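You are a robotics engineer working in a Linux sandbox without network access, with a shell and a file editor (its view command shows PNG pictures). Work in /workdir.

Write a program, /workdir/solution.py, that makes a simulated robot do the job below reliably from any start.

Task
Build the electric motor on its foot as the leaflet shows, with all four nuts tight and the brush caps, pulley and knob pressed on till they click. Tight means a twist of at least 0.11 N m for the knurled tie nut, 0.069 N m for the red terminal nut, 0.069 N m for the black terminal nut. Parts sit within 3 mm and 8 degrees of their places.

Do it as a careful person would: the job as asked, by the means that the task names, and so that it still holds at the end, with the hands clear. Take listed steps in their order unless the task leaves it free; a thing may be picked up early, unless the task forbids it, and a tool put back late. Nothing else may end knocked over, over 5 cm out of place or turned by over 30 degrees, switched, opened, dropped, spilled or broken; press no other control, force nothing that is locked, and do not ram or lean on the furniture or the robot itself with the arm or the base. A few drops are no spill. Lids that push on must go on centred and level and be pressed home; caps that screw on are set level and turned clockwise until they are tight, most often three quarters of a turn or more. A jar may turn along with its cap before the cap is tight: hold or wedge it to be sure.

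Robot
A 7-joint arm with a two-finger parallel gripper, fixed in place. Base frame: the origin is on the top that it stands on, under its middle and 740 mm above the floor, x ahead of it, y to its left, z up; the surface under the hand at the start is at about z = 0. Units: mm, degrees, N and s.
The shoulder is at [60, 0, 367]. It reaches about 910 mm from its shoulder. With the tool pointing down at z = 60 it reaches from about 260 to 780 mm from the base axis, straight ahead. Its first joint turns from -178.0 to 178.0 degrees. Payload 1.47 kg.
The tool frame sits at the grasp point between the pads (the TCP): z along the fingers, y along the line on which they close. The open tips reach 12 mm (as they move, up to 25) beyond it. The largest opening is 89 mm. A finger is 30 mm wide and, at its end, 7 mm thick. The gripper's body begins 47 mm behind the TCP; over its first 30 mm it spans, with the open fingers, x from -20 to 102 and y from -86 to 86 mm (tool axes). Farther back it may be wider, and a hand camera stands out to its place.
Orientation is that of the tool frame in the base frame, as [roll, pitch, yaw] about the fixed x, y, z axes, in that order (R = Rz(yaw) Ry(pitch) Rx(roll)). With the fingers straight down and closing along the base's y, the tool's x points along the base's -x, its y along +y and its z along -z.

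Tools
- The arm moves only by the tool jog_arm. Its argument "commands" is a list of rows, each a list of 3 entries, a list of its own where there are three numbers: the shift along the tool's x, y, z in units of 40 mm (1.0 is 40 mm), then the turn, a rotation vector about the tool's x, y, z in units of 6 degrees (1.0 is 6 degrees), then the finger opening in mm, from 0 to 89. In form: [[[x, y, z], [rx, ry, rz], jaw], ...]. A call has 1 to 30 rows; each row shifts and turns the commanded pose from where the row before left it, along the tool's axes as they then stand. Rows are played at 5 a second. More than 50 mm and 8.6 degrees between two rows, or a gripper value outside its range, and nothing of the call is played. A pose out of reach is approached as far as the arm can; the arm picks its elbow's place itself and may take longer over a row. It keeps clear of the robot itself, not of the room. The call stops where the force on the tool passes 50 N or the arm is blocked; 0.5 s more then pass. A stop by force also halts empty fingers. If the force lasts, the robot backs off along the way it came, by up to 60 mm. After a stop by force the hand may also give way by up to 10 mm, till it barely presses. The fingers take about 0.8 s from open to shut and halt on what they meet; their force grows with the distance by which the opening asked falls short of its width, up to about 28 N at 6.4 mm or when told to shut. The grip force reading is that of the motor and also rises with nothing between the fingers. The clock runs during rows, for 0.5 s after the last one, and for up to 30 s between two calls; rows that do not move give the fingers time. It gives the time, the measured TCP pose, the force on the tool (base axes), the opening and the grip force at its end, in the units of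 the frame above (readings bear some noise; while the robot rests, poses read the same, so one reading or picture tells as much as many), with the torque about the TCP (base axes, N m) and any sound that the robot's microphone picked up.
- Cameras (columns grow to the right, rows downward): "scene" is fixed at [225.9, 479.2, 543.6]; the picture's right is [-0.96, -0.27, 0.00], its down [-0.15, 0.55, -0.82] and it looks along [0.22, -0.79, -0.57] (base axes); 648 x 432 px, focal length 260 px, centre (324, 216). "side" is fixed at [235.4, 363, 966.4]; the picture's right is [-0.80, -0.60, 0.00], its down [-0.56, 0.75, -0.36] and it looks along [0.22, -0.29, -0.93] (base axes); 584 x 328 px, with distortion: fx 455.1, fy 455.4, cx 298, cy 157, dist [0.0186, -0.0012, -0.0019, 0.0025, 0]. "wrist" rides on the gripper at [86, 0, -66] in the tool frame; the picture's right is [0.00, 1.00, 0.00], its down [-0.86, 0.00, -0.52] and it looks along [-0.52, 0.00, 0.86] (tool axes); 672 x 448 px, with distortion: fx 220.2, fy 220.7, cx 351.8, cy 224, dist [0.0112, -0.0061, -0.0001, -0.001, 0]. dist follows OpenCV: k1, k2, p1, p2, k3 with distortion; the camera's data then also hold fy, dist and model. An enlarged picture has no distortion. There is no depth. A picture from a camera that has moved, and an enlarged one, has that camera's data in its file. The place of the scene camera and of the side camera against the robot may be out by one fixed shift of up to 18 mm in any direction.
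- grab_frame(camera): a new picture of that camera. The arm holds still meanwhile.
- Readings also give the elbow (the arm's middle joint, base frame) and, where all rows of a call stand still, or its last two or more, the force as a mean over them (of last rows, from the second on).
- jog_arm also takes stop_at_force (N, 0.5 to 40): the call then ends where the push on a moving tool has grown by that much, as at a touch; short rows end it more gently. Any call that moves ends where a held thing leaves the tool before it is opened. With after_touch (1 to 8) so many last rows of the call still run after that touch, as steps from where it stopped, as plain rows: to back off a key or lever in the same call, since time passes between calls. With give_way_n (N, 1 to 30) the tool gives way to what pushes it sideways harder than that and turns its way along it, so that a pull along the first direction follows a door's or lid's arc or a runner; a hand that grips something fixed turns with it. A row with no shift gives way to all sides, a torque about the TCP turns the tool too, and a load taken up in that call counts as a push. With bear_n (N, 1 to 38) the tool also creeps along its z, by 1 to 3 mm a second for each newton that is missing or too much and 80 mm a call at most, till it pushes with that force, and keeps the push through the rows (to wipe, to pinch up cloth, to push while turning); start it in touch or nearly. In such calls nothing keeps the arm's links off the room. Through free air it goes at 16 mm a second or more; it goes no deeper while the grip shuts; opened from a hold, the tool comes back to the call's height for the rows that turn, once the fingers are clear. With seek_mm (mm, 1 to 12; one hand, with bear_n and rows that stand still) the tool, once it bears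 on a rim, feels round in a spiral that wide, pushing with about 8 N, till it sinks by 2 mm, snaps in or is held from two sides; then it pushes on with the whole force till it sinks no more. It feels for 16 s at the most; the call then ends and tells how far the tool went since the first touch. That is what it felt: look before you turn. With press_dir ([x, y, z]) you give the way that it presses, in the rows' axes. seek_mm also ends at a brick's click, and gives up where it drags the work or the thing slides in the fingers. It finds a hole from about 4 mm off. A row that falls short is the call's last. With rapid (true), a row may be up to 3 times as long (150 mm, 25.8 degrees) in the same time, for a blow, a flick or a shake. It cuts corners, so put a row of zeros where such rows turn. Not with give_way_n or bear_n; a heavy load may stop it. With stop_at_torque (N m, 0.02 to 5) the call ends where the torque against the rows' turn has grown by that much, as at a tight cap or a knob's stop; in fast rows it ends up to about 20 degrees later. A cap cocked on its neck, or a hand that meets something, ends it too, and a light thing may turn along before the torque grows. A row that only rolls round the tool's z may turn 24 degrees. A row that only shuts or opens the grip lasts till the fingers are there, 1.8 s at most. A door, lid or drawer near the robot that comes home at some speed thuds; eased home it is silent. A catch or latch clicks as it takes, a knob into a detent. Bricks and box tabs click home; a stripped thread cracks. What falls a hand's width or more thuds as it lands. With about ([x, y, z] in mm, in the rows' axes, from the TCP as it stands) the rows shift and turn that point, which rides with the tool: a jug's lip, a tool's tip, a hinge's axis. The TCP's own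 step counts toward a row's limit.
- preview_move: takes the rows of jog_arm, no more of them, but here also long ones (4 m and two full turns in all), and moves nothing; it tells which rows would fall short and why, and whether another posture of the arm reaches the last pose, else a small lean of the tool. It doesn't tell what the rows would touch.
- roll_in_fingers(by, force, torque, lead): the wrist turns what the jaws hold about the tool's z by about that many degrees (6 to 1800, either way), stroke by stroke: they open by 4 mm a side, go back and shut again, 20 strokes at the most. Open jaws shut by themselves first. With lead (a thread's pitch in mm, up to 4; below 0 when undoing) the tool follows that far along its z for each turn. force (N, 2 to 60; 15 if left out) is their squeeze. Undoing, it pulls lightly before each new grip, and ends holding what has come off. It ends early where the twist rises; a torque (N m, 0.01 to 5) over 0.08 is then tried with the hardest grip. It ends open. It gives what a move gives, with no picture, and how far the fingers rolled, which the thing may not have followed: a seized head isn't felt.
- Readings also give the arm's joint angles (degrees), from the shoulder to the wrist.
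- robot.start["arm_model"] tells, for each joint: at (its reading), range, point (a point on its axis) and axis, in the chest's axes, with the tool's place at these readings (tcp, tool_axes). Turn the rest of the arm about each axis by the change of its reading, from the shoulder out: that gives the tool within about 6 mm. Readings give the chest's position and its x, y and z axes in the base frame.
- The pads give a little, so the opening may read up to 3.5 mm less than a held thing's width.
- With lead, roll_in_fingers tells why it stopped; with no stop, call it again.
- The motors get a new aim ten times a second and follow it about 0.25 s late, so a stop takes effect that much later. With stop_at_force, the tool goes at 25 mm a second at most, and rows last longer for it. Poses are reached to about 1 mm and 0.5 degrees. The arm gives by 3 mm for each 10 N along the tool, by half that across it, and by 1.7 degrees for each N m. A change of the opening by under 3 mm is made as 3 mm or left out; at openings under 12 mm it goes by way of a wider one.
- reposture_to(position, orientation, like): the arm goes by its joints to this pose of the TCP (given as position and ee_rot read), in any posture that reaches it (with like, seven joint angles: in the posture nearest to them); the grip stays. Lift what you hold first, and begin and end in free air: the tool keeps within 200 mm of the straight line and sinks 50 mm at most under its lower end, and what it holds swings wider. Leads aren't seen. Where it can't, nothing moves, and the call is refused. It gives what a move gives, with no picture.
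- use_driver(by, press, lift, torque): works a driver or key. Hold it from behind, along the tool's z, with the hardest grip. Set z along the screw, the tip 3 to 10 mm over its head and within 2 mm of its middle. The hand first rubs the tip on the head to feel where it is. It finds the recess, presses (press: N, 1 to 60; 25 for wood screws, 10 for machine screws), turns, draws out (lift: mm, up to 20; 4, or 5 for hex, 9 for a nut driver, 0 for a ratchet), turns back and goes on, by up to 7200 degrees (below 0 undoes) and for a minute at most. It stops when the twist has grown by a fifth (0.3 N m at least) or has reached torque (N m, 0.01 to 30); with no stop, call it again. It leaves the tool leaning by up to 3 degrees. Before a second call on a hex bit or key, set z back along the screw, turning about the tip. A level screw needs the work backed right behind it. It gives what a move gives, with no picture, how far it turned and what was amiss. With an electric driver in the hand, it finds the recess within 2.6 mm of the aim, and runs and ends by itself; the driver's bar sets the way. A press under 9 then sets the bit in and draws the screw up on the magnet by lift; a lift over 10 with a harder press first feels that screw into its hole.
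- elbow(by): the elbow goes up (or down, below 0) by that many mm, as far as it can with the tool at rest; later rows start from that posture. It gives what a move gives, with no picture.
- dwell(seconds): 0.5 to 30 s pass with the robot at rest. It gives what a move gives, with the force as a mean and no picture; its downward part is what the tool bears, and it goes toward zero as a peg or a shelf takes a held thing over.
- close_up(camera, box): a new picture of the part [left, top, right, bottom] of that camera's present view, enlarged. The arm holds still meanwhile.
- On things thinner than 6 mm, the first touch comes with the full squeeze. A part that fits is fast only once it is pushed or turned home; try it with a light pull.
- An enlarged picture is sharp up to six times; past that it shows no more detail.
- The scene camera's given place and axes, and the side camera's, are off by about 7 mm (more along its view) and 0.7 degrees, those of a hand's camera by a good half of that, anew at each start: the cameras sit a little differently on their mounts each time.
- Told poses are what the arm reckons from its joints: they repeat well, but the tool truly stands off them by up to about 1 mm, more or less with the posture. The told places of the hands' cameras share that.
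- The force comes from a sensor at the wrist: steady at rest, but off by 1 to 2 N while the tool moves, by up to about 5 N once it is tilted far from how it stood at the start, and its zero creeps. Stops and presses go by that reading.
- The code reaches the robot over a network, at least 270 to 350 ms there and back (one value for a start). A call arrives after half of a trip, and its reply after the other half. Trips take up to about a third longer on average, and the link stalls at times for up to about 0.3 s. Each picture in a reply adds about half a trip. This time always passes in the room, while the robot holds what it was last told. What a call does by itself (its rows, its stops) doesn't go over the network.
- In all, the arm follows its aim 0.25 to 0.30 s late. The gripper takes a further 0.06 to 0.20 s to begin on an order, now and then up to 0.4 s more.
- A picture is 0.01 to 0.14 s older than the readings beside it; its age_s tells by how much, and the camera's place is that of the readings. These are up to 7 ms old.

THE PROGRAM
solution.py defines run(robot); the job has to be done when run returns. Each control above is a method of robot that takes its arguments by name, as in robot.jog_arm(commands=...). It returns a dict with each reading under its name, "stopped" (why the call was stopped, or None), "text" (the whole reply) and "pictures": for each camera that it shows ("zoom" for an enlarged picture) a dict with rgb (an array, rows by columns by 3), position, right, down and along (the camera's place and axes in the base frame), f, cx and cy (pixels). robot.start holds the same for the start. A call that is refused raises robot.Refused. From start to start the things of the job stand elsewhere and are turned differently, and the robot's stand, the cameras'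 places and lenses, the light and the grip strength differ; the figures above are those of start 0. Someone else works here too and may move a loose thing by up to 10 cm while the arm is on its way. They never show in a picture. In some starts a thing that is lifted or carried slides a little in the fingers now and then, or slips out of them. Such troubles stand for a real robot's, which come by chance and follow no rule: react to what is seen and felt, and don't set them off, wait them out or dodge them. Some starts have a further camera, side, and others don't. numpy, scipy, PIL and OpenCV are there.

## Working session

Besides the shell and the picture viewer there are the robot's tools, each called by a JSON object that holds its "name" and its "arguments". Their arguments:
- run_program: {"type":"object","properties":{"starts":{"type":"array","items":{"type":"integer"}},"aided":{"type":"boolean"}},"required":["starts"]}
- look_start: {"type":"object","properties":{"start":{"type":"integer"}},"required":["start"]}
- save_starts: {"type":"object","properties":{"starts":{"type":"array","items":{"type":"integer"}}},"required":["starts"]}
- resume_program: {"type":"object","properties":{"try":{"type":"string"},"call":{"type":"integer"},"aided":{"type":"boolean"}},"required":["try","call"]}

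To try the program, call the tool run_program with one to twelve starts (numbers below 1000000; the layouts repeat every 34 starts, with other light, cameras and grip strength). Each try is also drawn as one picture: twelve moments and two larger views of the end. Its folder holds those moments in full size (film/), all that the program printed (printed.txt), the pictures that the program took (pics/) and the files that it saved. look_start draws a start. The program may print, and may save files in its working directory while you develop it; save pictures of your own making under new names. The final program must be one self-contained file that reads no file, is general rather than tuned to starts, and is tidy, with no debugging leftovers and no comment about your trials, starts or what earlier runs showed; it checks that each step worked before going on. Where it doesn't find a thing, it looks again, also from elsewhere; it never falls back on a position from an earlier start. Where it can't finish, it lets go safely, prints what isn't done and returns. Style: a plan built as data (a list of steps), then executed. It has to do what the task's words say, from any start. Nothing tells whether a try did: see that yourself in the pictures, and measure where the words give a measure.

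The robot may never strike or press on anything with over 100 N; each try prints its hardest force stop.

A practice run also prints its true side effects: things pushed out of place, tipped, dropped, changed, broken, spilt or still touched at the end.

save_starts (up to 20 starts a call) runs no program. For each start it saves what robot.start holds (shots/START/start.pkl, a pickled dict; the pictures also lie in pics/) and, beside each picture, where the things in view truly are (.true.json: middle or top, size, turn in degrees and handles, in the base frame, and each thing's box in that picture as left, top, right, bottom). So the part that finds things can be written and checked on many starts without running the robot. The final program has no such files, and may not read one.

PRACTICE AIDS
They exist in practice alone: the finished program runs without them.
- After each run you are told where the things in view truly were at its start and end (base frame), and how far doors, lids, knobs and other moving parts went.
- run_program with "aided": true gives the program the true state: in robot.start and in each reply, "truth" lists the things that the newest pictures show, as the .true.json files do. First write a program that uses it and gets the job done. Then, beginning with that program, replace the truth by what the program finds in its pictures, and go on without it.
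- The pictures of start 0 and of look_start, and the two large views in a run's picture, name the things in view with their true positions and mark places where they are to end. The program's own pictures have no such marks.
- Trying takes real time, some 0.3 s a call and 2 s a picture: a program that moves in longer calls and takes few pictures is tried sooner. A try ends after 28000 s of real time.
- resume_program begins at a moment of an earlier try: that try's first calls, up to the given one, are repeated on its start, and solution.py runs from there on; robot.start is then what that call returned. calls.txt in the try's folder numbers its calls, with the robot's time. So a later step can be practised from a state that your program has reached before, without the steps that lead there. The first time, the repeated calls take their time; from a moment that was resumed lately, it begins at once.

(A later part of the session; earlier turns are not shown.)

```bash
cd /workdir && cat src/00_head.py src/10_geometry.py src/20_shapes.py src/25_plan.py
```

```text
"""Builds the electric motor on its foot, step by step as the leaflet shows."""

from collections import namedtuple
from functools import lru_cache

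import cv2
import numpy as np
from scipy import ndimage
from scipy.optimize import least_squares
from scipy.spatial.transform import Rotation
# ---------------------------------------------------------------- geometry

UP = np.array([0.0, 0.0, 1.0])


def vec(*parts):
    return np.hstack(parts).astype(float)


def unit(v):
    return v / np.maximum(np.linalg.norm(v, axis=-1, keepdims=True), 1e-12)


def wrap(angle, period=360.0):
    return (angle + period / 2) % period - period / 2


def bearing(v):
    return float(np.degrees(np.arctan2(v[1], v[0])))


def turn(degrees):
    """The rotation matrix of a rotation vector given in degrees."""
    return cv2.Rodrigues(np.radians(np.asarray(degrees, float)))[0]


def turn_of(matrix):
    return np.degrees(Rotation.from_matrix(matrix).as_rotvec())


def spin(yaw):
    return turn([0, 0, yaw])


def pointing_down(yaw):
    """Tool axes with the fingers straight down and the camera's side at this bearing."""
    return spin(yaw) @ np.diag([1.0, -1.0, -1.0])


class Pose:
    """A place and three axes; calling it carries points out of its frame."""

    def __init__(self, p=(0, 0, 0), R=None):
        self.p = np.array(p, float)
        self.R = np.eye(3) if R is None else np.array(R, float)

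    def __call__(self, points):
        return np.asarray(points, float) @ self.R.T + self.p

    def __mul__(self, other):
        return Pose(self(other.p), self.R @ other.R)

    def inside(self, points):
        return (np.asarray(points, float) - self.p) @ self.R

    def inverse(self):
        return Pose(-self.p @ self.R, self.R.T)

    def shifted(self, shift):
        return Pose(self.p + shift, self.R)

    def raised(self, height):
        return self.shifted(height * UP)

    def at_height(self, z):
        return Pose(vec(self.p[:2], z), self.R)

    def towards(self, other, share):
        return Pose(self.p + share * (other.p - self.p), self.R @ turn(share * turn_of(self.R.T @ other.R)))

    def apart(self, other):
        return np.linalg.norm(other.p - self.p), np.linalg.norm(turn_of(self.R.T @ other.R))

    @property
    def yaw(self):
        return bearing(self.R[:, 0])

    @property
    def lean(self):
        return float(np.degrees(np.arccos(np.clip(self.R[2, 2], -1, 1))))


def flat(x, y, z=0.0, yaw=0.0):
    return Pose([x, y, z], spin(yaw))


def ring(radius, count):
    angle = (np.arange(count) + 0.5) * 2 * np.pi / count
    return radius * np.stack([np.cos(angle), np.sin(angle)], 1)


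def lattice(*axes):
    return np.stack(np.meshgrid(*axes, indexing='ij'), -1)


def spread(low, high, step):
    return np.linspace(low, high, int(np.ceil((high - low) / step)) + 1)


def with_z(xy, z):
    xy = np.asarray(xy, float)
    return np.concatenate([xy, np.broadcast_to(np.asarray(z, float), xy.shape[:-1])[..., None]], -1)


class Solid:
    """An upright prism, round (a radius) or a polygon (anticlockwise), with round holes (x, y, radius).

    marks tells which of its edges a picture shows well: t top rim, b bottom rim, s sides, h holes.
    """

    def __init__(self, outline, low, high, at=(0, 0), holes=(), marks='tbsh', paint=None):
        self.round = np.isscalar(outline)
        self.radius = float(outline) if self.round else None
        self.at = np.array(at, float)
        self.corners = self.at + (ring(outline, 24) if self.round else np.array(outline, float))
        self.low, self.high, self.holes, self.marks, self.paint = low, high, holes, marks, paint

    def beyond(self, xy):
        """How far these points lie outside the outline (below 0 inside)."""
        if self.round:
            return np.linalg.norm(xy - self.at, axis=-1) - self.radius
        side = np.roll(self.corners, -1, 0) - self.corners
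        rel = xy[..., None, :] - self.corners
        along = np.clip((rel * side).sum(-1) / (side * side).sum(-1), 0, 1)
        distance = np.linalg.norm(rel - along[..., None] * side, axis=-1).min(-1)
        straddles = (rel[..., 1] >= 0) != (rel[..., 1] >= side[:, 1])
        left = (rel[..., 0] * side[:, 1] - rel[..., 1] * side[:, 0]) * np.sign(side[:, 1]) < 0
        return np.where((straddles & left).sum(-1) % 2 == 1, -distance, distance)

    def distance(self, points):
        out = self.beyond(points[..., :2])
        over = np.maximum(points[..., 2] - self.high, self.low - points[..., 2])
        return np.hypot(np.maximum(out, 0), np.maximum(over, 0)) + np.minimum(np.maximum(out, over), 0)

    def hides(self, points, eye, slack=-0.15):
        """Whether the solid, grown by slack, stands between these points and the eye."""
        ray = eye - points
        rise = np.where(np.abs(ray[:, 2]) < 1e-6, 1e-6, ray[:, 2])
        ends = (np.array([[self.low - slack], [self.high + slack]]) - points[:, 2]) / rise
        first, last = np.clip(ends.min(0), 0, 1), np.clip(ends.max(0), 0, 1)
        across = ray[:, :2]
        if self.round:
            near = ((self.at - points[:, :2]) * across).sum(1) / ((across * across).sum(1) + 1e-9)
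            share = np.clip(near, first, last)[:, None]
        else:
            share = first[:, None] + (last - first)[:, None] * np.linspace(0, 1, 9)
        probe = points[:, None, :2] + share[..., None] * across[:, None]
        return (last > first) & (self.beyond(probe).min(1) < slack)

    def rim(self, step):
        """Points along the outline and the way that it runs there."""
        if self.round:
            return circle_rim(self.at, self.radius, step)
        points, ways = [], []
        for a, b in zip(self.corners, np.roll(self.corners, -1, 0)):
            count = max(1, int(np.linalg.norm(b - a) / step))
            points.append(a + (b - a) * ((np.arange(count) + 0.5) / count)[:, None])
            ways.append(np.tile(unit(b - a), (count, 1)))
        return np.vstack(points), np.vstack(ways)

    def skin(self, step):
        """Points all over its outside."""
        low, high = self.corners.min(0), self.corners.max(0)
        face = lattice(*[spread(a, b, step) for a, b in zip(low, high)]).reshape(-1, 2)
        face = face[self.beyond(face) < 0.01]
        rim = self.rim(step)[0]
        return np.vstack([with_z(face, self.low), with_z(face, self.high)]
                         + [with_z(rim, z) for z in spread(self.low, self.high, step)])

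    def edges(self, eye, step):
        """Lists of (points, directions) on the edges that face the eye."""
        found = []
        xy, way = self.rim(step)
        facing = ((eye[:2] - xy) * way[:, ::-1] * [1, -1]).sum(1) > 0
        for mark, z, open_side in (('t', self.high, eye[2] > self.high), ('b', self.low, eye[2] < self.low)):
            if mark in self.marks:
                keep = facing | open_side
                found.append((with_z(xy[keep], z), with_z(way[keep], 0)))
        if 'h' in self.marks and not self.low <= eye[2] <= self.high:
            for x, y, radius in self.holes:
                xy, way = circle_rim(np.array([x, y]), radius, step * 0.6)
                found.append((with_z(xy, self.high if eye[2] > self.high else self.low), with_z(way, 0)))
        reach = np.linalg.norm(eye[:2] - self.at)
        if 's' in self.marks and self.round and reach > 2 * self.radius:
            to_eye, sine = unit(eye[:2] - self.at), self.radius / reach
            count = max(1, int((self.high - self.low) * reach / np.linalg.norm(eye - vec(self.at, 0)) / step))
            z = self.low + (self.high - self.low) * (np.arange(count) + 0.5) / count
            for side in (-1, 1):
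                out = sine * to_eye + side * np.sqrt(1 - sine ** 2) * to_eye[::-1] * [-1, 1]
                found.append((with_z(np.tile(self.at + self.radius * out, (count, 1)), z), np.tile(UP, (count, 1))))
        return found


def circle_rim(centre, radius, step):
    out = ring(1.0, max(10, int(2 * np.pi * radius / step)))
    return centre + radius * out, out[:, ::-1] * [-1, 1]


def slab(length, width, corner=0.0):
    x, y = length / 2, width / 2
    if not corner:
        return [(x, -y), (x, y), (-x, y), (-x, -y)]
    return mirrored([(x - corner, -y), (x, corner - y), (x, y - corner), (x - corner, y)])


def mirrored(half):
    return list(half) + [(-x, y) for x, y in reversed(half)]


def hidden(points, eye, screens, slack=-0.15):
    """Which points the (pose, solids) pairs hide from the eye."""
    out = np.zeros(len(points), bool)
    for pose, solids in screens:
        local, local_eye = pose.inside(points), pose.inside(eye)
        for solid in solids:
            out |= solid.hides(local, local_eye, slack)
    return out
# ---------------------------------------------------------------- the kit

PLATE_TOP = 14.0
ROD, PIN, HOLDER, FRONT = 42.0, (24.0, 41.0), 13.0, -52.0
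RED_POST, BLACK_POST, SWITCH_POST = (-58.0, FRONT), (-14.0, FRONT), (48.0, FRONT)


def post(radius, low, tip, flat_radius, at=(0, 0)):
    """A pin with a pointed end."""
    return [Solid(radius, low, tip - 2.2, at, marks='s'), Solid(flat_radius, tip - 2.2, tip, at, marks='t')]


FOOT = [Solid(slab(152, 132, 3), 0, 13, (0, -6.3), marks=''),
        Solid(slab(146, 126, 3), 13, PLATE_TOP, (0, -6.3), marks=''),
        Solid(slab(190, 18), 0, 5, marks=''),
        Solid(9, PLATE_TOP, 24, holes=[(0, 0, 2.2)]),
        Solid(11, PLATE_TOP, 19, RED_POST), Solid(11, PLATE_TOP, 19, BLACK_POST),
        Solid(17, PLATE_TOP, 17, SWITCH_POST),
        *post(2.5, 19, 26, 1.4, RED_POST), *post(2.5, 19, 26, 1.4, BLACK_POST), *post(2, 17, 38, 0.9, SWITCH_POST),
        *post(2.5, PLATE_TOP, 75, 1.4, (-ROD, 0)), *post(2.5, PLATE_TOP, 75, 1.4, (ROD, 0)),
        *post(2, PLATE_TOP, 34, 0.9, (-PIN[0], PIN[1])), *post(2, PLATE_TOP, 34, 0.9, PIN)]
FOOT_HOLES = np.array([(12.7 * i, 12.7 * j - 6.0, PLATE_TOP - 0.5) for i in range(-5, 6) for j in range(-4, 5)
                       if (j > -3 or 0 <= i <= 2) and not (j in (0, 1) and abs(i) in (0, 3))])

SHAPES = {
    'steel spacer': [Solid(6.9, 0, 11.9, holes=[(0, 0, 3)])],
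    'brass spacer': [Solid(6.9, 0, 15.9, holes=[(0, 0, 3)])],
    'field core': [Solid(mirrored([(30, -27), (52, -14), (52, 14), (41, 20.5), (41, 50), (38, 53), (30.5, 53),
                                   (30.5, 27)]), 0, 18, holes=[(-ROD, 0, 2.8), (ROD, 0, 2.8), (0, 0, 19.5)])],
    'field coil': [Solid(slab(11, 24, 1.5), 0, 43, (x, 0), [(x, 0, 2.4)]) for x in (-24, 24)]
    + [Solid(slab(37, 17), 13, 29, marks='')],
    'armature': [Solid(17, 33, 39.6, marks='ts'), Solid(18, 12, 29, marks='bs'), Solid(2, 0, 12, marks=''),
                 *post(2, 39.6, 86, 0.9)],
    'brush plate': [Solid(mirrored([(16, -24), (53, -9), (53, 9), (16, 24)]), 0, 2.9, marks='th',
                          holes=[(-ROD, 0, 2.9), (ROD, 0, 2.9), (0, 0, 2.4)])]
    + [Solid(4.8, 2.9, 11, (0, y), [(0, y, 3.3)], marks='th') for y in (-HOLDER, HOLDER)],
    'tie nut': [Solid(9.6, 0, 10, holes=[(0, 0, 2.8)])],
    'carbon brush': [Solid(3, 0, 24)],
    'brush cap': [Solid(7, 0, 16.5)],
    'pulley': [Solid(13, 0, 9.3), Solid(6, 9.3, 12.8)],
    'red nut': [Solid(9.3, 0, 12, holes=[(0, 0, 2.85)])],
    'black nut': [Solid(9.3, 0, 12, holes=[(0, 0, 2.85)])],
    'switch wheel': [Solid(15.5, 0, 2.5, marks='t'), Solid(6.8, 2.5, 12, holes=[(0, 0, 2.4)])],
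    'switch knob': [Solid(8, 0, 11.5), Solid(6.5, 11.5, 13, marks='t')],
    'brush block': [Solid(slab(72, 28, 3), 0, 12)],
}
# How a part is gripped: across this width, the finger tips this high over its underside (a leaning hand's lower
# corner no lower than floor), closing along this bearing of its own frame (None for round parts).
Grip = namedtuple('Grip', 'width tips floor closing')
GRIPS = {
    'steel spacer': Grip(13.8, 2, 1.6, None), 'brass spacer': Grip(13.8, 3, 1.6, None),
    'field core': Grip(54, 3, 1.6, 90), 'field coil': Grip(59, 32.5, 32, 0), 'armature': Grip(4, 52, 44, None),
    'brush plate': Grip(48, -3, -7.4, 90), 'tie nut': Grip(19.2, 2, 1.6, None), 'carbon brush': Grip(6, 14, 13, None),
    'brush cap': Grip(14, 4, 2, None), 'pulley': Grip(26, 1.6, 1.6, None), 'red nut': Grip(18.6, 2.5, 1.6, None),
    'black nut': Grip(18.6, 2.5, 1.6, None), 'switch wheel': Grip(13.6, 4.2, 4, None), 'switch knob': Grip(16, 2.5, 1.6, None),
}

# A step sets a part at a place of the foot. Its underside meets the pin or hole at the height entry and ends at seat.
Step = namedtuple('Step', 'part at entry seat finish')
PLAN = [
    Step('steel spacer', (-ROD, 0), 75, 14, 'slide'),
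    Step('steel spacer', (ROD, 0), 75, 14, 'slide'),
    Step('field core', (0, 0), 75, 26, 'slide'),
    Step('brass spacer', (-ROD, 0), 75, 44, 'slide'),
    Step('brass spacer', (ROD, 0), 75, 44, 'slide'),
    Step('field coil', (0, PIN[1]), 34, 14, 'slide'),
    Step('armature', (0, 0), 24, 16, 'slide'),
    Step('brush plate', (0, 0), 102, 60, 'slide'),
    Step('tie nut', (-ROD, 0), 75, 63, 'screw'),
    Step('tie nut', (ROD, 0), 75, 63, 'screw'),
    Step('carbon brush', (0, HOLDER), 71, 55.6, 'slide'),
    Step('carbon brush', (0, -HOLDER), 71, 55.6, 'slide'),
    Step('brush cap', (0, HOLDER), 79.6, 66, 'press'),
    Step('brush cap', (0, -HOLDER), 79.6, 66, 'press'),
    Step('pulley', (0, 0), 102, 92, 'press'),
    Step('black nut', BLACK_POST, 26, 19, 'screw'),
    Step('red nut', RED_POST, 26, 19, 'screw'),
    Step('switch wheel', SWITCH_POST, 38, 17, 'slide'),
    Step('switch knob', SWITCH_POST, 38, 29.5, 'press'),
]
```

```bash
cd /workdir && cat src/30_view.py src/40_arm.py
```

```text
# ---------------------------------------------------------------- pictures

class View:
    """A picture with its camera. The mount corrects the camera's told place."""

    def __init__(self, picture, mount=None, screens=()):
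        self.rgb = np.ascontiguousarray(picture['rgb'])
        u, _, vt = np.linalg.svd(np.stack([picture['right'], picture['down'], picture['along']], 1))
        self.told = Pose(picture['position'], u @ vt)
        self.camera = self.told * (mount or Pose())
        self.focal = np.array([picture['f'], picture.get('fy', picture['f'])], float)
        self.centre = np.array([picture['cx'], picture['cy']], float) - 0.5
        self.dist = picture.get('dist')
        self.size = np.array(self.rgb.shape[1::-1])
        self.screens = list(screens)
        self.tones = {}

    @property
    def eye(self):
        return self.camera.p

    def project(self, points, camera=None):
        local = (camera or self.camera).inside(points)
        xy = local[..., :2] / np.maximum(local[..., 2:], 1e-3)
        if self.dist is not None:
            k1, k2, p1, p2, k3 = self.dist
            x, y = xy[..., 0], xy[..., 1]
            r = np.minimum(x * x + y * y, 4.0)
            xy = xy * (1 + r * (k1 + r * (k2 + r * k3)))[..., None] + (r < 4.0)[..., None] * np.stack(
                [2 * p1 * x * y + p2 * (r + 2 * x * x), p1 * (r + 2 * y * y) + 2 * p2 * x * y], -1)
        return np.clip(xy * self.focal + self.centre, -1e4, 1e4)

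    def on_level(self, pixels, z):
        """Where the rays of these pixels meet the level z."""
        xy = (np.asarray(pixels, float) - self.centre) / self.focal
        ray = with_z(xy, 1) @ self.camera.R.T
        return self.eye + ray * ((z - self.eye[2]) / ray[..., 2])[..., None]

    def holds(self, pixels, margin=2):
        return ((pixels >= margin) & (pixels <= self.size - 1 - margin)).all(-1)

    def scale(self, point):
        """Pixels to the millimetre at this point."""
        return self.focal[0] / max(self.camera.inside(point)[2], 1.0)

    def tone(self, blur):
        """The picture, smoothed, on a scale on which light and shade keep a contrast's size."""
        if blur not in self.tones:
            self.tones[blur] = np.log(cv2.GaussianBlur(self.rgb.astype(np.float32), (0, 0), blur) + 24)
        return self.tones[blur]

    def sample(self, pixels, image=None):
        image = self.rgb if image is None else image
        grid = pixels.reshape(-1, pixels.shape[-2], 2).astype(np.float32)
        rows = [cv2.remap(image, grid[i:i + 30000], None, cv2.INTER_LINEAR, borderMode=cv2.BORDER_REPLICATE)
                for i in range(0, len(grid), 30000)]
        return np.concatenate(rows).reshape(pixels.shape[:-1] + image.shape[2:])

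    def edges(self, solids, pose, step, screens=()):
        """Points (in the thing's frame) on its edges in plain sight, and the edges' normals in the picture."""
        eye = pose.inside(self.eye)
        found = [edge for solid in solids for edge in solid.edges(eye, step)]
        points, ways = np.vstack([edge[0] for edge in found]), np.vstack([edge[1] for edge in found])
        pixels = self.project(pose(points))
        keep = self.holds(pixels, 4) & ~hidden(points, eye, [(Pose(), solids)])
        keep &= ~hidden(pose(points), self.eye, self.screens + list(screens), 0.4)
        along = unit(self.project(pose(points + 0.1 * ways)) - pixels)
        return points[keep], along[keep, ::-1] * [-1, 1]

    def contrast(self, pixels, normals, offsets, blur):
        """The colour step across each edge at these offsets along its normal, smoothed along the edge."""
        along = normals[:, ::-1] * [1, -1]
        line = pixels[:, None] + normals[:, None] * offsets[None, :, None]
        image, step = self.tone(blur), 0
        for slide in (-1.2 * blur, 1.2 * blur):
            centre = line + slide * along[:, None]
            step = step + (self.sample(centre + blur * normals[:, None], image)
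                           - self.sample(centre - blur * normals[:, None], image))
        return np.linalg.norm(step, axis=-1) / 2

    def find_edges(self, pixels, normals, reach):
        """For each expected edge, the offset in pixels of the likeliest true one, and its contrast."""
        blur = 1.0 if reach < 9 else 2.0
        offsets = np.arange(-np.ceil(reach) - 1, np.ceil(reach) + 1.1, 0.5 * blur)
        step = self.contrast(pixels, normals, offsets, blur)
        before, here, after = step[:, :-2], step[:, 1:-1], step[:, 2:]
        merit = ((here >= before) & (here > after)) * np.sqrt(here) * np.exp(-0.7 * (offsets[1:-1] / reach) ** 2)
        rows, best = np.arange(len(pixels)), merit.argmax(1)
        before, here, after = before[rows, best], here[rows, best], after[rows, best]
        between = 0.5 * (before - after) / np.minimum(before + after - 2 * here, -1e-6)
        return offsets[best + 1] + np.clip(between, -1, 1) * 0.5 * blur, here * (merit.max(1) > 0)


Fit = namedtuple('Fit', 'pose support seen')
FAINT = 0.035


def nudged(pose, change, axes):
    return Pose(pose.p + axes @ change[:3], turn(axes @ change[3:]) @ pose.R)


def fit_edges(views, solids, pose, freedom, reaches=(2.0, 1.2, 0.7, 0.45), axes=np.eye(3), screens=()):
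    """Moves a thing till its edges lie on the pictures' edges.

    freedom gives, for shifts along and turns about the axes, how far each may plausibly go (0: fixed).
    The support is the share of its edges that the pictures bear out.
    """
    freedom = np.array(freedom, float)
    free = np.flatnonzero(freedom)
    change, support, seen = np.zeros(6), 0.0, 0
    step = max(0.8, sum(np.ptp(solid.corners, axis=0).max() for solid in solids) / 110)
    for reach in reaches:
        now, rows, gaps, strengths = nudged(pose, change, axes), [], [], []
        for view in views:
            points, normals = view.edges(solids, now, step, screens)
            if len(points):
                pixels, scale = view.project(now(points)), view.scale(now.p)
                offsets, strength = view.find_edges(pixels, normals, max(reach * scale, 1.5))
                slopes = [((view.project(nudged(pose, change + 0.01 * np.eye(6)[i], axes)(points)) - pixels)
                           * normals).sum(1) / 0.01 for i in free]
                width = max(reach * scale / 3, 0.6)
                rows.append(np.stack(slopes, 1) / width)
                gaps.append(offsets / width)
                strengths.append(strength)
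        seen = sum(map(len, gaps))
        if seen < 12:
            return Fit(now, 0.0, seen)
        rows, gaps, strength = np.vstack(rows), np.hstack(gaps), np.hstack(strengths)
        trust, move = np.clip(strength / (3 * FAINT), 0, 1) ** 2, np.zeros(len(free))
        for _ in range(8):
            weight = 0.25 * trust / (1 + (gaps - rows @ move) ** 2) ** 1.5
            move = np.linalg.solve(rows.T @ (rows * weight[:, None]) + np.diag(freedom[free] ** -2.0),
                                   rows.T @ (weight * gaps) - change[free] / freedom[free] ** 2)
        change[free] += move
        support = float(np.mean((np.abs(gaps - rows @ move) < 1.6) * np.clip(strength / FAINT - 0.7, 0, 1)))
    return Fit(nudged(pose, change, axes), support, seen)
# ---------------------------------------------------------------- the arm

WIDEST = 89.0
TWIST_LIMIT = 140.0


class Trouble(Exception):
    """A step did not work out as planned."""


def tip_reach(gap):
    """How far the finger tips reach beyond the TCP at this opening."""
    return np.sqrt(55.0 ** 2 - (gap / 2 - 9) ** 2) - 30.0


def hand_boxes(gap, narrowest=None):
    """The hand as boxes [low corner, high corner] in the tool frame, over a range of openings."""
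    narrowest = gap if narrowest is None else narrowest
    inner, outer = narrowest / 2, gap / 2
    tip, short = max(tip_reach(gap), tip_reach(narrowest)), min(tip_reach(gap), tip_reach(narrowest))
    finger = [(16, 0, 7, 11, 0), (16, 0, 15, 43, 10.5), (15, 2, 20, 53, 42), (15, 2, 36, 76, 51), (8, 30, 55, 100, 60)]
    boxes = []
    for x, near, far, back, front in finger:
        boxes.append([(-x, inner + near, short - back), (x, outer + far, tip - front)])
        boxes.append([(-x, -outer - far, short - back), (x, -inner - near, tip - front)])
    return np.array(boxes + [[(-28, -53, -90), (28, 53, -47)], [(-39, -53, -160), (39, 53, -90)],
                             [(-63, -19, -130), (-30, 19, -88)], [(74, -18, -110), (116, 18, -70)],
                             [(30, -8, -140), (90, 8, -92)], [(-46, -46, -300), (46, 46, -160)]], float)


def hand_solids(gap):
    return [Solid(slab(*(high - low)[:2]), low[2], high[2], (low + high)[:2] / 2) for low, high in hand_boxes(gap)[:11]]


@lru_cache(maxsize=None)
def hand_points(gap, narrowest):
    """Points on those faces of the hand that can meet something under it."""
    points = []
    for low, high in hand_boxes(gap, narrowest):
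        step = 2.0 if high[2] > -20 else 3.8 if high[2] > -130 else 9.0
        x, y, z = [spread(a, b, step) for a, b in zip(low, high)]
        points += [lattice(x, y, z[-1:]).reshape(-1, 3), lattice(x[[0, -1]], y, z[::2]).reshape(-1, 3)]
    return np.vstack(points)


def swing_of(tool):
    """The rotation vector, level, that leans a tool pointing straight down into this one."""
    axis = np.cross(-UP, tool.R[:, 2])
    return unit(axis) * np.degrees(np.arctan2(np.linalg.norm(axis), -tool.R[2, 2]))


def heading_of(tool):
    return bearing((turn(-swing_of(tool)) @ tool.R)[:, 0])


class Linkage:
    """What the arm's joints can do."""

    def __init__(self, start):
        model, chest = start['arm_model'], Pose(start['chest position'], np.transpose(start['chest axes']))
        self.at, self.limits = np.array(model['at']), np.array(model['range'])
        self.points, self.axes = chest(model['point']), np.array(model['axis']) @ chest.R.T
        self.tool = chest * Pose(model['tcp'], np.transpose(model['tool_axes']))
        self.shoulder, elbow, wrist = self.points[[1, 3, 5]]
        self.longest = np.linalg.norm(elbow - self.shoulder) + np.linalg.norm(wrist - elbow)
        self.hand_length = (self.tool.p - wrist) @ self.axes[6]
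        self.wrist_offset = np.linalg.norm(np.cross(self.tool.p - wrist, self.axes[6]))

    def place(self, joints):
        """The tool's pose and the joints' points and axes in this posture."""
        carry, points, axes = Pose(), [], []
        for point, axis, change in zip(self.points, self.axes, joints - self.at):
            points.append(carry(point))
            axes.append(carry.R @ axis)
            swung = turn(axis * change)
            carry = carry * Pose(point - swung @ point, swung)
        return carry * self.tool, np.array(points), np.array(axes)

    def posture(self, tool):
        """The joint angles for a pose, with elbow and wrist rolled as little as may be; None if there are none."""
        joints = vec(self.bearing_of(self.wrist_of(tool)), 20, 0, 110, 0, 50, -self.twist_of(tool))
        unrolled = np.array([0, 0, 60.0, 0, 30.0, 0, 0])
        for _ in range(40):
            now, points, axes = self.place(joints)
            miss = vec(tool.p - now.p, 200 * np.radians(turn_of(tool.R @ now.R.T)))
            slopes = np.hstack([np.cross(axes, now.p - points), 200 * axes])
            step = np.degrees(np.linalg.solve(slopes @ slopes.T + np.diag(unrolled + 40),
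                                              slopes @ miss - unrolled * np.radians(joints)))
            joints = joints + step / max(1, np.abs(step).max() / 25)
            if np.abs(step).max() < 0.3:
                break
        within = (joints > self.limits[:, 0] + 4).all() and (joints < self.limits[:, 1] - 4).all()
        return joints if within and np.linalg.norm(miss) < 4 else None

    def forearm(self, joints):
        """Points along the underside of the forearm."""
        elbow, wrist = self.place(joints)[1][[3, 5]]
        line = wrist + np.linspace(0, 1, 12)[:, None] * (elbow - wrist)
        return (line[:, None] + np.vstack([with_z(ring(50, 8), -20), [0, 0, -55]])).reshape(-1, 3)

    def bearing_of(self, point):
        return bearing(point - self.shoulder)

    def twist_of(self, tool):
        """The camera's side against the way out from the shoulder; the last joint can't pass 180 degrees."""
        return wrap(heading_of(tool) - self.bearing_of(tool.p))

    def wrist_of(self, tool):
        out, along = spin(self.bearing_of(tool.p))[:, 0], tool.R[:, 2]
        return tool.p - self.hand_length * along - self.wrist_offset * unit(out - (out @ along) * along)

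    def slack(self, tool):
        """By how much the arm could still stretch at this pose, and by how much it could still fold."""
        span = self.wrist_of(tool) - self.shoulder
        return self.longest - 6 - np.linalg.norm(span), span @ spin(self.bearing_of(tool.p))[:, 0] - 125

    def within_reach(self, tool):
        """The nearest pose, in or out from the shoulder, that the arm reaches with ease."""
        out = spin(self.bearing_of(tool.p))[:, 0]
        for _ in range(150):
            stretch, fold = self.slack(tool)
            if stretch > 4 and fold > 0:
                break
            tool = tool.shifted(out * (3 if fold <= 0 else -3))
        return tool


class Arm:
    """Moves the hand through poses of the base frame and keeps the latest readings."""

    def __init__(self, robot):
        self.robot, self.linkage, self.sounds = robot, Linkage(robot.start), []
        self.read(robot.start)
        self.aim, self.jaw = self.tool, min(self.gap, WIDEST)

    def read(self, reply):
        self.tool = Pose(reply['position'], Rotation.from_euler('xyz', reply['ee_rot'], degrees=True).as_matrix())
        self.gap, self.joints, self.stopped = reply['finger_gap'], np.array(reply['joint angles']), reply['stopped']
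        self.force = np.array(reply.get('mean force', reply['contact_force']), float)
        self.sounds += [line for line in reply['text'].splitlines() if line.startswith('heard')]

    def rows(self, path, step):
        """Rows of jog_arm through a path of poses, finger openings (numbers) and pauses (None)."""
        rows, here = [], self.aim
        for item in path:
            if not isinstance(item, Pose):
                self.jaw = self.jaw if item is None else float(np.clip(item, 0, WIDEST))
                rows.append([[0, 0, 0], [0, 0, 0], self.jaw])
                continue
            start, (shift, angle) = here, here.apart(item)
            count = int(max(1, np.ceil(shift / step), np.ceil(angle / 8.3)))
            for i in range(count):
                there = start.towards(item, (i + 1) / count)
                rows.append([(here.inside(there.p) / 40).tolist(), (turn_of(here.R.T @ there.R) / 6).tolist(), self.jaw])
                here = there
        return rows, here

    def play(self, *path, step=40.0, **options):
        """Goes along the path. Returns whether the arm got to its end unstopped."""
        rows, goal = self.rows(path, step)
        for i in range(0, len(rows), 30):
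            self.read(self.robot.jog_arm(commands=rows[i:i + 30], **options))
            if self.stopped:
                break
        shift, angle = goal.apart(self.tool)
        arrived = not self.stopped and shift < 6 and angle < 3
        self.aim = goal.towards(self.tool, 0.25) if arrived and 'bear_n' not in options else self.tool
        return arrived

    def bear(self, force, rows, **options):
        """Presses straight down with this force, however the hand leans."""
        self.play(*[None] * rows, bear_n=force, press_dir=(-self.tool.R[2]).tolist(), **options)

    def settle(self, goal, within=0.45):
        """Brings the measured pose close to the goal; the joints stick a little, so each try starts from above."""
        for _ in range(3):
            miss = goal.p - self.tool.p
            if np.linalg.norm(miss[:2]) < within and abs(miss[2]) < 0.8 and goal.apart(self.tool)[1] < 0.45:
                break
            aim = Pose(self.aim.p + 0.7 * miss, turn(0.7 * turn_of(goal.R @ self.tool.R.T)) @ self.aim.R)
            self.play(aim.raised(3), aim, None)

    def swing(self, goal):
        """Goes by the joints to the goal, through air that is known to be free, and takes the upright posture."""
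        like = self.linkage.posture(goal)
        if like is None:
            raise Trouble('a pose is out of reach')
        angles = Rotation.from_matrix(goal.R).as_euler('xyz', degrees=True)
        try:
            self.read(self.robot.reposture_to(position=goal.p.tolist(), orientation=angles.tolist(), like=like.tolist()))
        except self.robot.Refused as refusal:
            raise Trouble(f'the arm finds no way ({refusal})') from refusal
        self.aim = self.tool

    def allows(self, *path):
        """Whether the arm can follow the path from where it is without meeting itself or a joint's end."""
        return 'short' not in self.robot.preview_move(commands=self.rows(path, 40)[0])['text']
```

```bash
cd /workdir && cat src/45_eye.py src/50_foot.py src/60_room.py
```

```text
# ---------------------------------------------------------------- the cameras

class Eye:
    """Takes pictures and knows how the hand's camera sits."""

    def __init__(self, robot, arm):
        self.robot, self.arm, self.mount = robot, arm, Pose()
        self.wide = {name: View(picture) for name, picture in robot.start['pictures'].items()}
        self.seat = arm.tool.inverse() * self.wide['wrist'].told

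    def camera_at(self, tool):
        return tool * self.seat * self.mount

    def view_of(self, picture, camera):
        if camera != 'wrist':
            return View(picture)
        return View(picture, self.mount, [(self.arm.tool, hand_solids(self.arm.gap))])

    def frame(self, camera='wrist'):
        return self.view_of(self.robot.grab_frame(camera=camera)['pictures'][camera], camera)

    def enlarged(self, middle, zoom, camera='wrist'):
        size = self.wide[camera].size
        half = size / zoom / 2
        middle = np.clip(middle, half, size - half)
        reply = self.robot.close_up(camera=camera, box=vec(middle - half, middle + half).round(2).tolist())
        return self.view_of(reply['pictures']['zoom'], camera)

    def look_at(self, point, span, camera='wrist'):
        """A close-up that shows at least this many millimetres around the point, top to bottom."""
        wide = self.wide[camera]
        pose = self.camera_at(self.arm.tool) if camera == 'wrist' else wide.camera
        zoom = np.clip(wide.size[1] * pose.inside(point)[2] / (wide.focal[0] * span), 1.05, 6)
        return self.enlarged(wide.project(point, pose) + 0.5, zoom, camera)

    def stance(self, point, height, heading, lean=0.0, back=40.0):
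        """A pose for looking at a point: the camera's side at this heading, the TCP that far back from the point."""
        axes = pointing_down(heading) @ turn([0, lean, 0])
        return self.arm.within_reach(Pose(point - axes @ [back, 0, height], axes))
# ---------------------------------------------------------------- the foot and the hand camera's mount

def opponent(rgb):
    """Lightness, red against green and yellow against blue, each free of the light's strength."""
    tone = np.log(rgb.astype(np.float32) + 24)
    return np.stack([tone.mean(-1), tone[..., 0] - tone[..., 1], tone[..., 1] - tone[..., 2]], -1)


def foot_colours(xy):
    """The foot from above, as opponent colours against the bench."""
    patches = [(FOOT[0], (0, 0.3, 0.5)), (FOOT[1], (-0.5, 0.08, 0.03)), (FOOT[3], (0.1, 0.2, 0.8)),
               (FOOT[4], (0, 0.9, 0.1)), (FOOT[6], (-0.2, 0.5, 0.25))]
    colours = np.zeros(xy.shape[:-1] + (3,), np.float32)
    for solid, colour in patches:
        colours[solid.beyond(xy) < 0] = colour
    return colours


def guess_feet(view, count=3):
    """The places on the bench that look most like the foot, with their likeness."""
    cell, weights = 3.0, np.float32([0.35, 1.0, 0.7])
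    grid = lattice(np.arange(-300, 951, cell), np.arange(-900, 901, cell))
    points = with_z(grid, PLATE_TOP + 2)
    pixels = view.project(points)
    inside = view.holds(pixels) & (view.camera.inside(points)[..., 2] > 50)
    plan = opponent(view.sample(pixels)) * weights
    plan[~inside] = np.median(plan[inside], 0)
    plan += np.random.default_rng(0).normal(0, 0.02, plan.shape).astype(np.float32)
    patch = lattice(*[np.arange(-96, 97, cell)] * 2)
    best, best_yaw = -1.0, 0.0
    for yaw in range(0, 360, 8):
        template = cv2.GaussianBlur(foot_colours(patch @ spin(yaw)[:2, :2]) * weights, (0, 0), 1.0)
        likeness = cv2.matchTemplate(plan, template, cv2.TM_CCOEFF_NORMED)
        best_yaw, best = np.where(likeness > best, yaw, best_yaw), np.maximum(best, likeness)
    peaks = np.argwhere(best == ndimage.maximum_filter(best, 21))
    peaks = sorted(map(tuple, peaks), key=lambda peak: -best[peak])[:count]
    half = len(patch) // 2
    return [(float(best[i, j]), flat(*grid[i + half, j + half], 0, best_yaw[i, j])) for i, j in peaks]


def lay_on_holes(view, foot):
    """The pose near this one that has the bearing on a brass spot and the holes on wood-coloured ones."""
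    cell, half = 0.5, 90
    near = lattice(*[np.arange(-36.0, 37)] * 2)
    rgb = cv2.GaussianBlur(view.sample(view.project(foot(with_z(near, 22)))).astype(np.float32), (0, 0), 5)
    foot = foot * flat(*near.reshape(-1, 2)[(rgb[..., 1] - rgb[..., 2]).argmax()])
    patch = with_z(lattice(*[np.arange(-half, half, cell)] * 2), FOOT_HOLES[0, 2])
    wood = opponent(view.sample(view.project(foot(patch))))[..., 1:].sum(-1)
    spots = np.clip(cv2.GaussianBlur(wood, (0, 0), 1.3 / cell) - cv2.GaussianBlur(wood, (0, 0), 3.5 / cell), -0.1, 0.1)
    shifts = lattice(*[np.arange(-5, 5.1, 0.5)] * 2).reshape(-1, 2)
    best = (-np.inf, foot)
    for yaw in np.arange(-9, 9.1):
        for scale in np.arange(0.92, 1.09, 0.02):
            holes = scale * FOOT_HOLES[:, :2] @ spin(yaw)[:2, :2].T
            index = np.clip(np.round((shifts[:, None] + holes + half) / cell).astype(int), 0, len(spots) - 1)
            score = spots[index[..., 0], index[..., 1]].mean(1)
            if score.max() > best[0]:
                best = (score.max(), foot * flat(*shifts[score.argmax()], 0, yaw))
    return best[1]


def find_holes(view, foot, screens=()):
    """The foot's holes that the picture shows near their expected places: their points and pixels."""
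    patch = with_z(lattice(*[np.arange(-5.5, 5.6, 0.25)] * 2), 0)
    radius = np.linalg.norm(patch, axis=-1)
    centres = foot(FOOT_HOLES)
    clear = ~hidden(centres, view.eye, [(foot, FOOT[3:])] + view.screens + list(screens), 2.0)
    for _ in range(2):
        pixels = view.project(centres[:, None, None] + patch)
        rgb = view.sample(pixels).astype(float)
        wood = rgb[..., 0] - rgb[..., 2]
        ground = np.median(wood[:, radius > 4], 1)[:, None, None]
        peak = np.percentile(wood[:, radius < 4], 93, 1)[:, None, None]
        share = (wood - ground) / np.maximum(peak - ground, 1)
        spot = np.clip(2 * share - 0.5, 0, 1) * (radius < 4.5)
        area = spot.sum((1, 2))
        centres = centres + (spot[..., None] * patch).sum((1, 2)) / np.maximum(area, 1)[:, None]
    good = (clear & view.holds(pixels).all((1, 2)) & ((peak - ground).ravel() > 9) & (np.abs(area / 16 - 12.5) < 5)
            & (np.percentile(share[:, radius > 4], 97, 1) < 0.4))
    return FOOT_HOLES[good], view.project(centres[good])


def fit_foot(views, foot, mount):
    """Fits the foot's place and the camera's mount to the holes. Also gives how many holes agree in each view."""
    state = vec(mount.p, turn_of(mount.R), foot.p[:2], foot.yaw)
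    usual = np.array([5, 5, 10, 0.5, 0.5, 0.5])

    def poses(x):
        return flat(x[6], x[7], 0, x[8]), Pose(x[:3], turn(x[3:6]))

    def misses(x, sightings):
        place, seat = poses(x)
        return [(view.project(place(points), view.told * seat) - pixels) / view.scale(place.p)
                for view, (points, pixels) in zip(views, sightings)]

    for rough in (True, False):
        foot, mount = poses(state)
        for view in views:
            view.camera = view.told * mount
        sightings = [find_holes(view, lay_on_holes(view, foot) if rough else foot) for view in views]
        state = least_squares(lambda x: vec(np.vstack(misses(x, sightings)).ravel(), 0.6 * x[:6] / usual),
                              state, loss='soft_l1', f_scale=0.4).x
    return *poses(state), [int((np.linalg.norm(miss, axis=1) < 0.9).sum()) for miss in misses(state, sightings)]
# ---------------------------------------------------------------- room for the hand

SKY = 330.0
STAND = [Solid(slab(290, 370), 0, 105, (0, 50)), Solid(85, 0, 450, (60, 0)), Solid(45, 0, 900, (-100, 190))]


class Relief:
    """How high things stand around the foot, millimetre by millimetre."""

    CORNER, SIZE, MARGINS = np.array([-640, -520]), (1280, 1040), (0, 1.5, 3, 6, 12)

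    def __init__(self, foot, ground, bodies):
        """ground holds the heights of what has no model, bodies are (pose, solids) pairs."""
        self.foot = foot
        heights = ground.copy()
        for pose, solids in bodies:
            place = foot.inverse() * pose
            for solid in solids:
                if place.lean < 5:
                    outline = (place(with_z(solid.corners, solid.high))[:, :2] - self.CORNER) * 8
                    cover = cv2.fillPoly(np.zeros(self.SIZE, np.uint8), [outline[:, ::-1].astype(np.int32)], 1, shift=3)
                    np.maximum(heights, place.p[2] + solid.high, out=heights, where=cover > 0)
                else:
                    points = place(solid.skin(0.7))
                    np.maximum.at(heights, self.cells(points), points[:, 2])
        self.levels = [cv2.dilate(heights, disc(margin)) for margin in self.MARGINS]

    def cells(self, points):
        return tuple(np.clip(np.round(points[:, :2] - self.CORNER).astype(int), 0, np.array(self.SIZE) - 1).T)

    def room(self, points, headroom=0.4):
        """The widest margin that is free around these points; below 0, how deep they reach into something."""
        points = self.foot.inside(points)
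        cells, lowest = self.cells(points), points[:, 2] - headroom
        for margin, level in zip(self.MARGINS[::-1], self.levels[::-1]):
            depth = (level[cells] - lowest).max()
            if depth <= 0:
                return margin
        return -depth


def disc(radius):
    span = np.arange(-np.floor(radius), radius + 0.01)
    return (np.linalg.norm(lattice(span, span), axis=-1) <= radius + 0.3).astype(np.uint8)


def plan_route(arm, relief, goal, body):
    """Poses up, across and down to the goal, no higher than it takes to carry the body's points clear."""
    def lifted(pose, height):
        return [arm.within_reach(pose.at_height(z)) for z in spread(pose.p[2], height, 25)[1:]]

    def room_of(poses, headroom):
        return min([relief.room(np.vstack([pose(body), arm.forearm_of(pose)]), headroom) for pose in poses] + [12])

    start, best = arm.aim, None
    ends = min(room_of([start, goal], 0.4), 6)
    lowest = max(start.p[2], goal.p[2])
    for height in spread(lowest, max(lowest, SKY), 15):
        up, down = lifted(start, height), lifted(goal, height)[::-1]
        first, last = (up or [start])[-1], (down or [goal])[0]
        count = int(max(first.apart(last)[0] / 15, abs(arm.twist_of(first) - arm.twist_of(last)) / 8)) + 1
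        across = [arm.within_reach(arm.between(first, last, (i + 1) / (count + 1))) for i in range(count)]
        lack = max(ends - room_of(up + down, 0.4), 12 - room_of(across, 9))
        if best is None or lack < best[0]:
            best = (lack, up + up[-1:] + across[1::2] + down[:1] + down + [goal])
        if lack <= 0:
            break
    return best[1]
```

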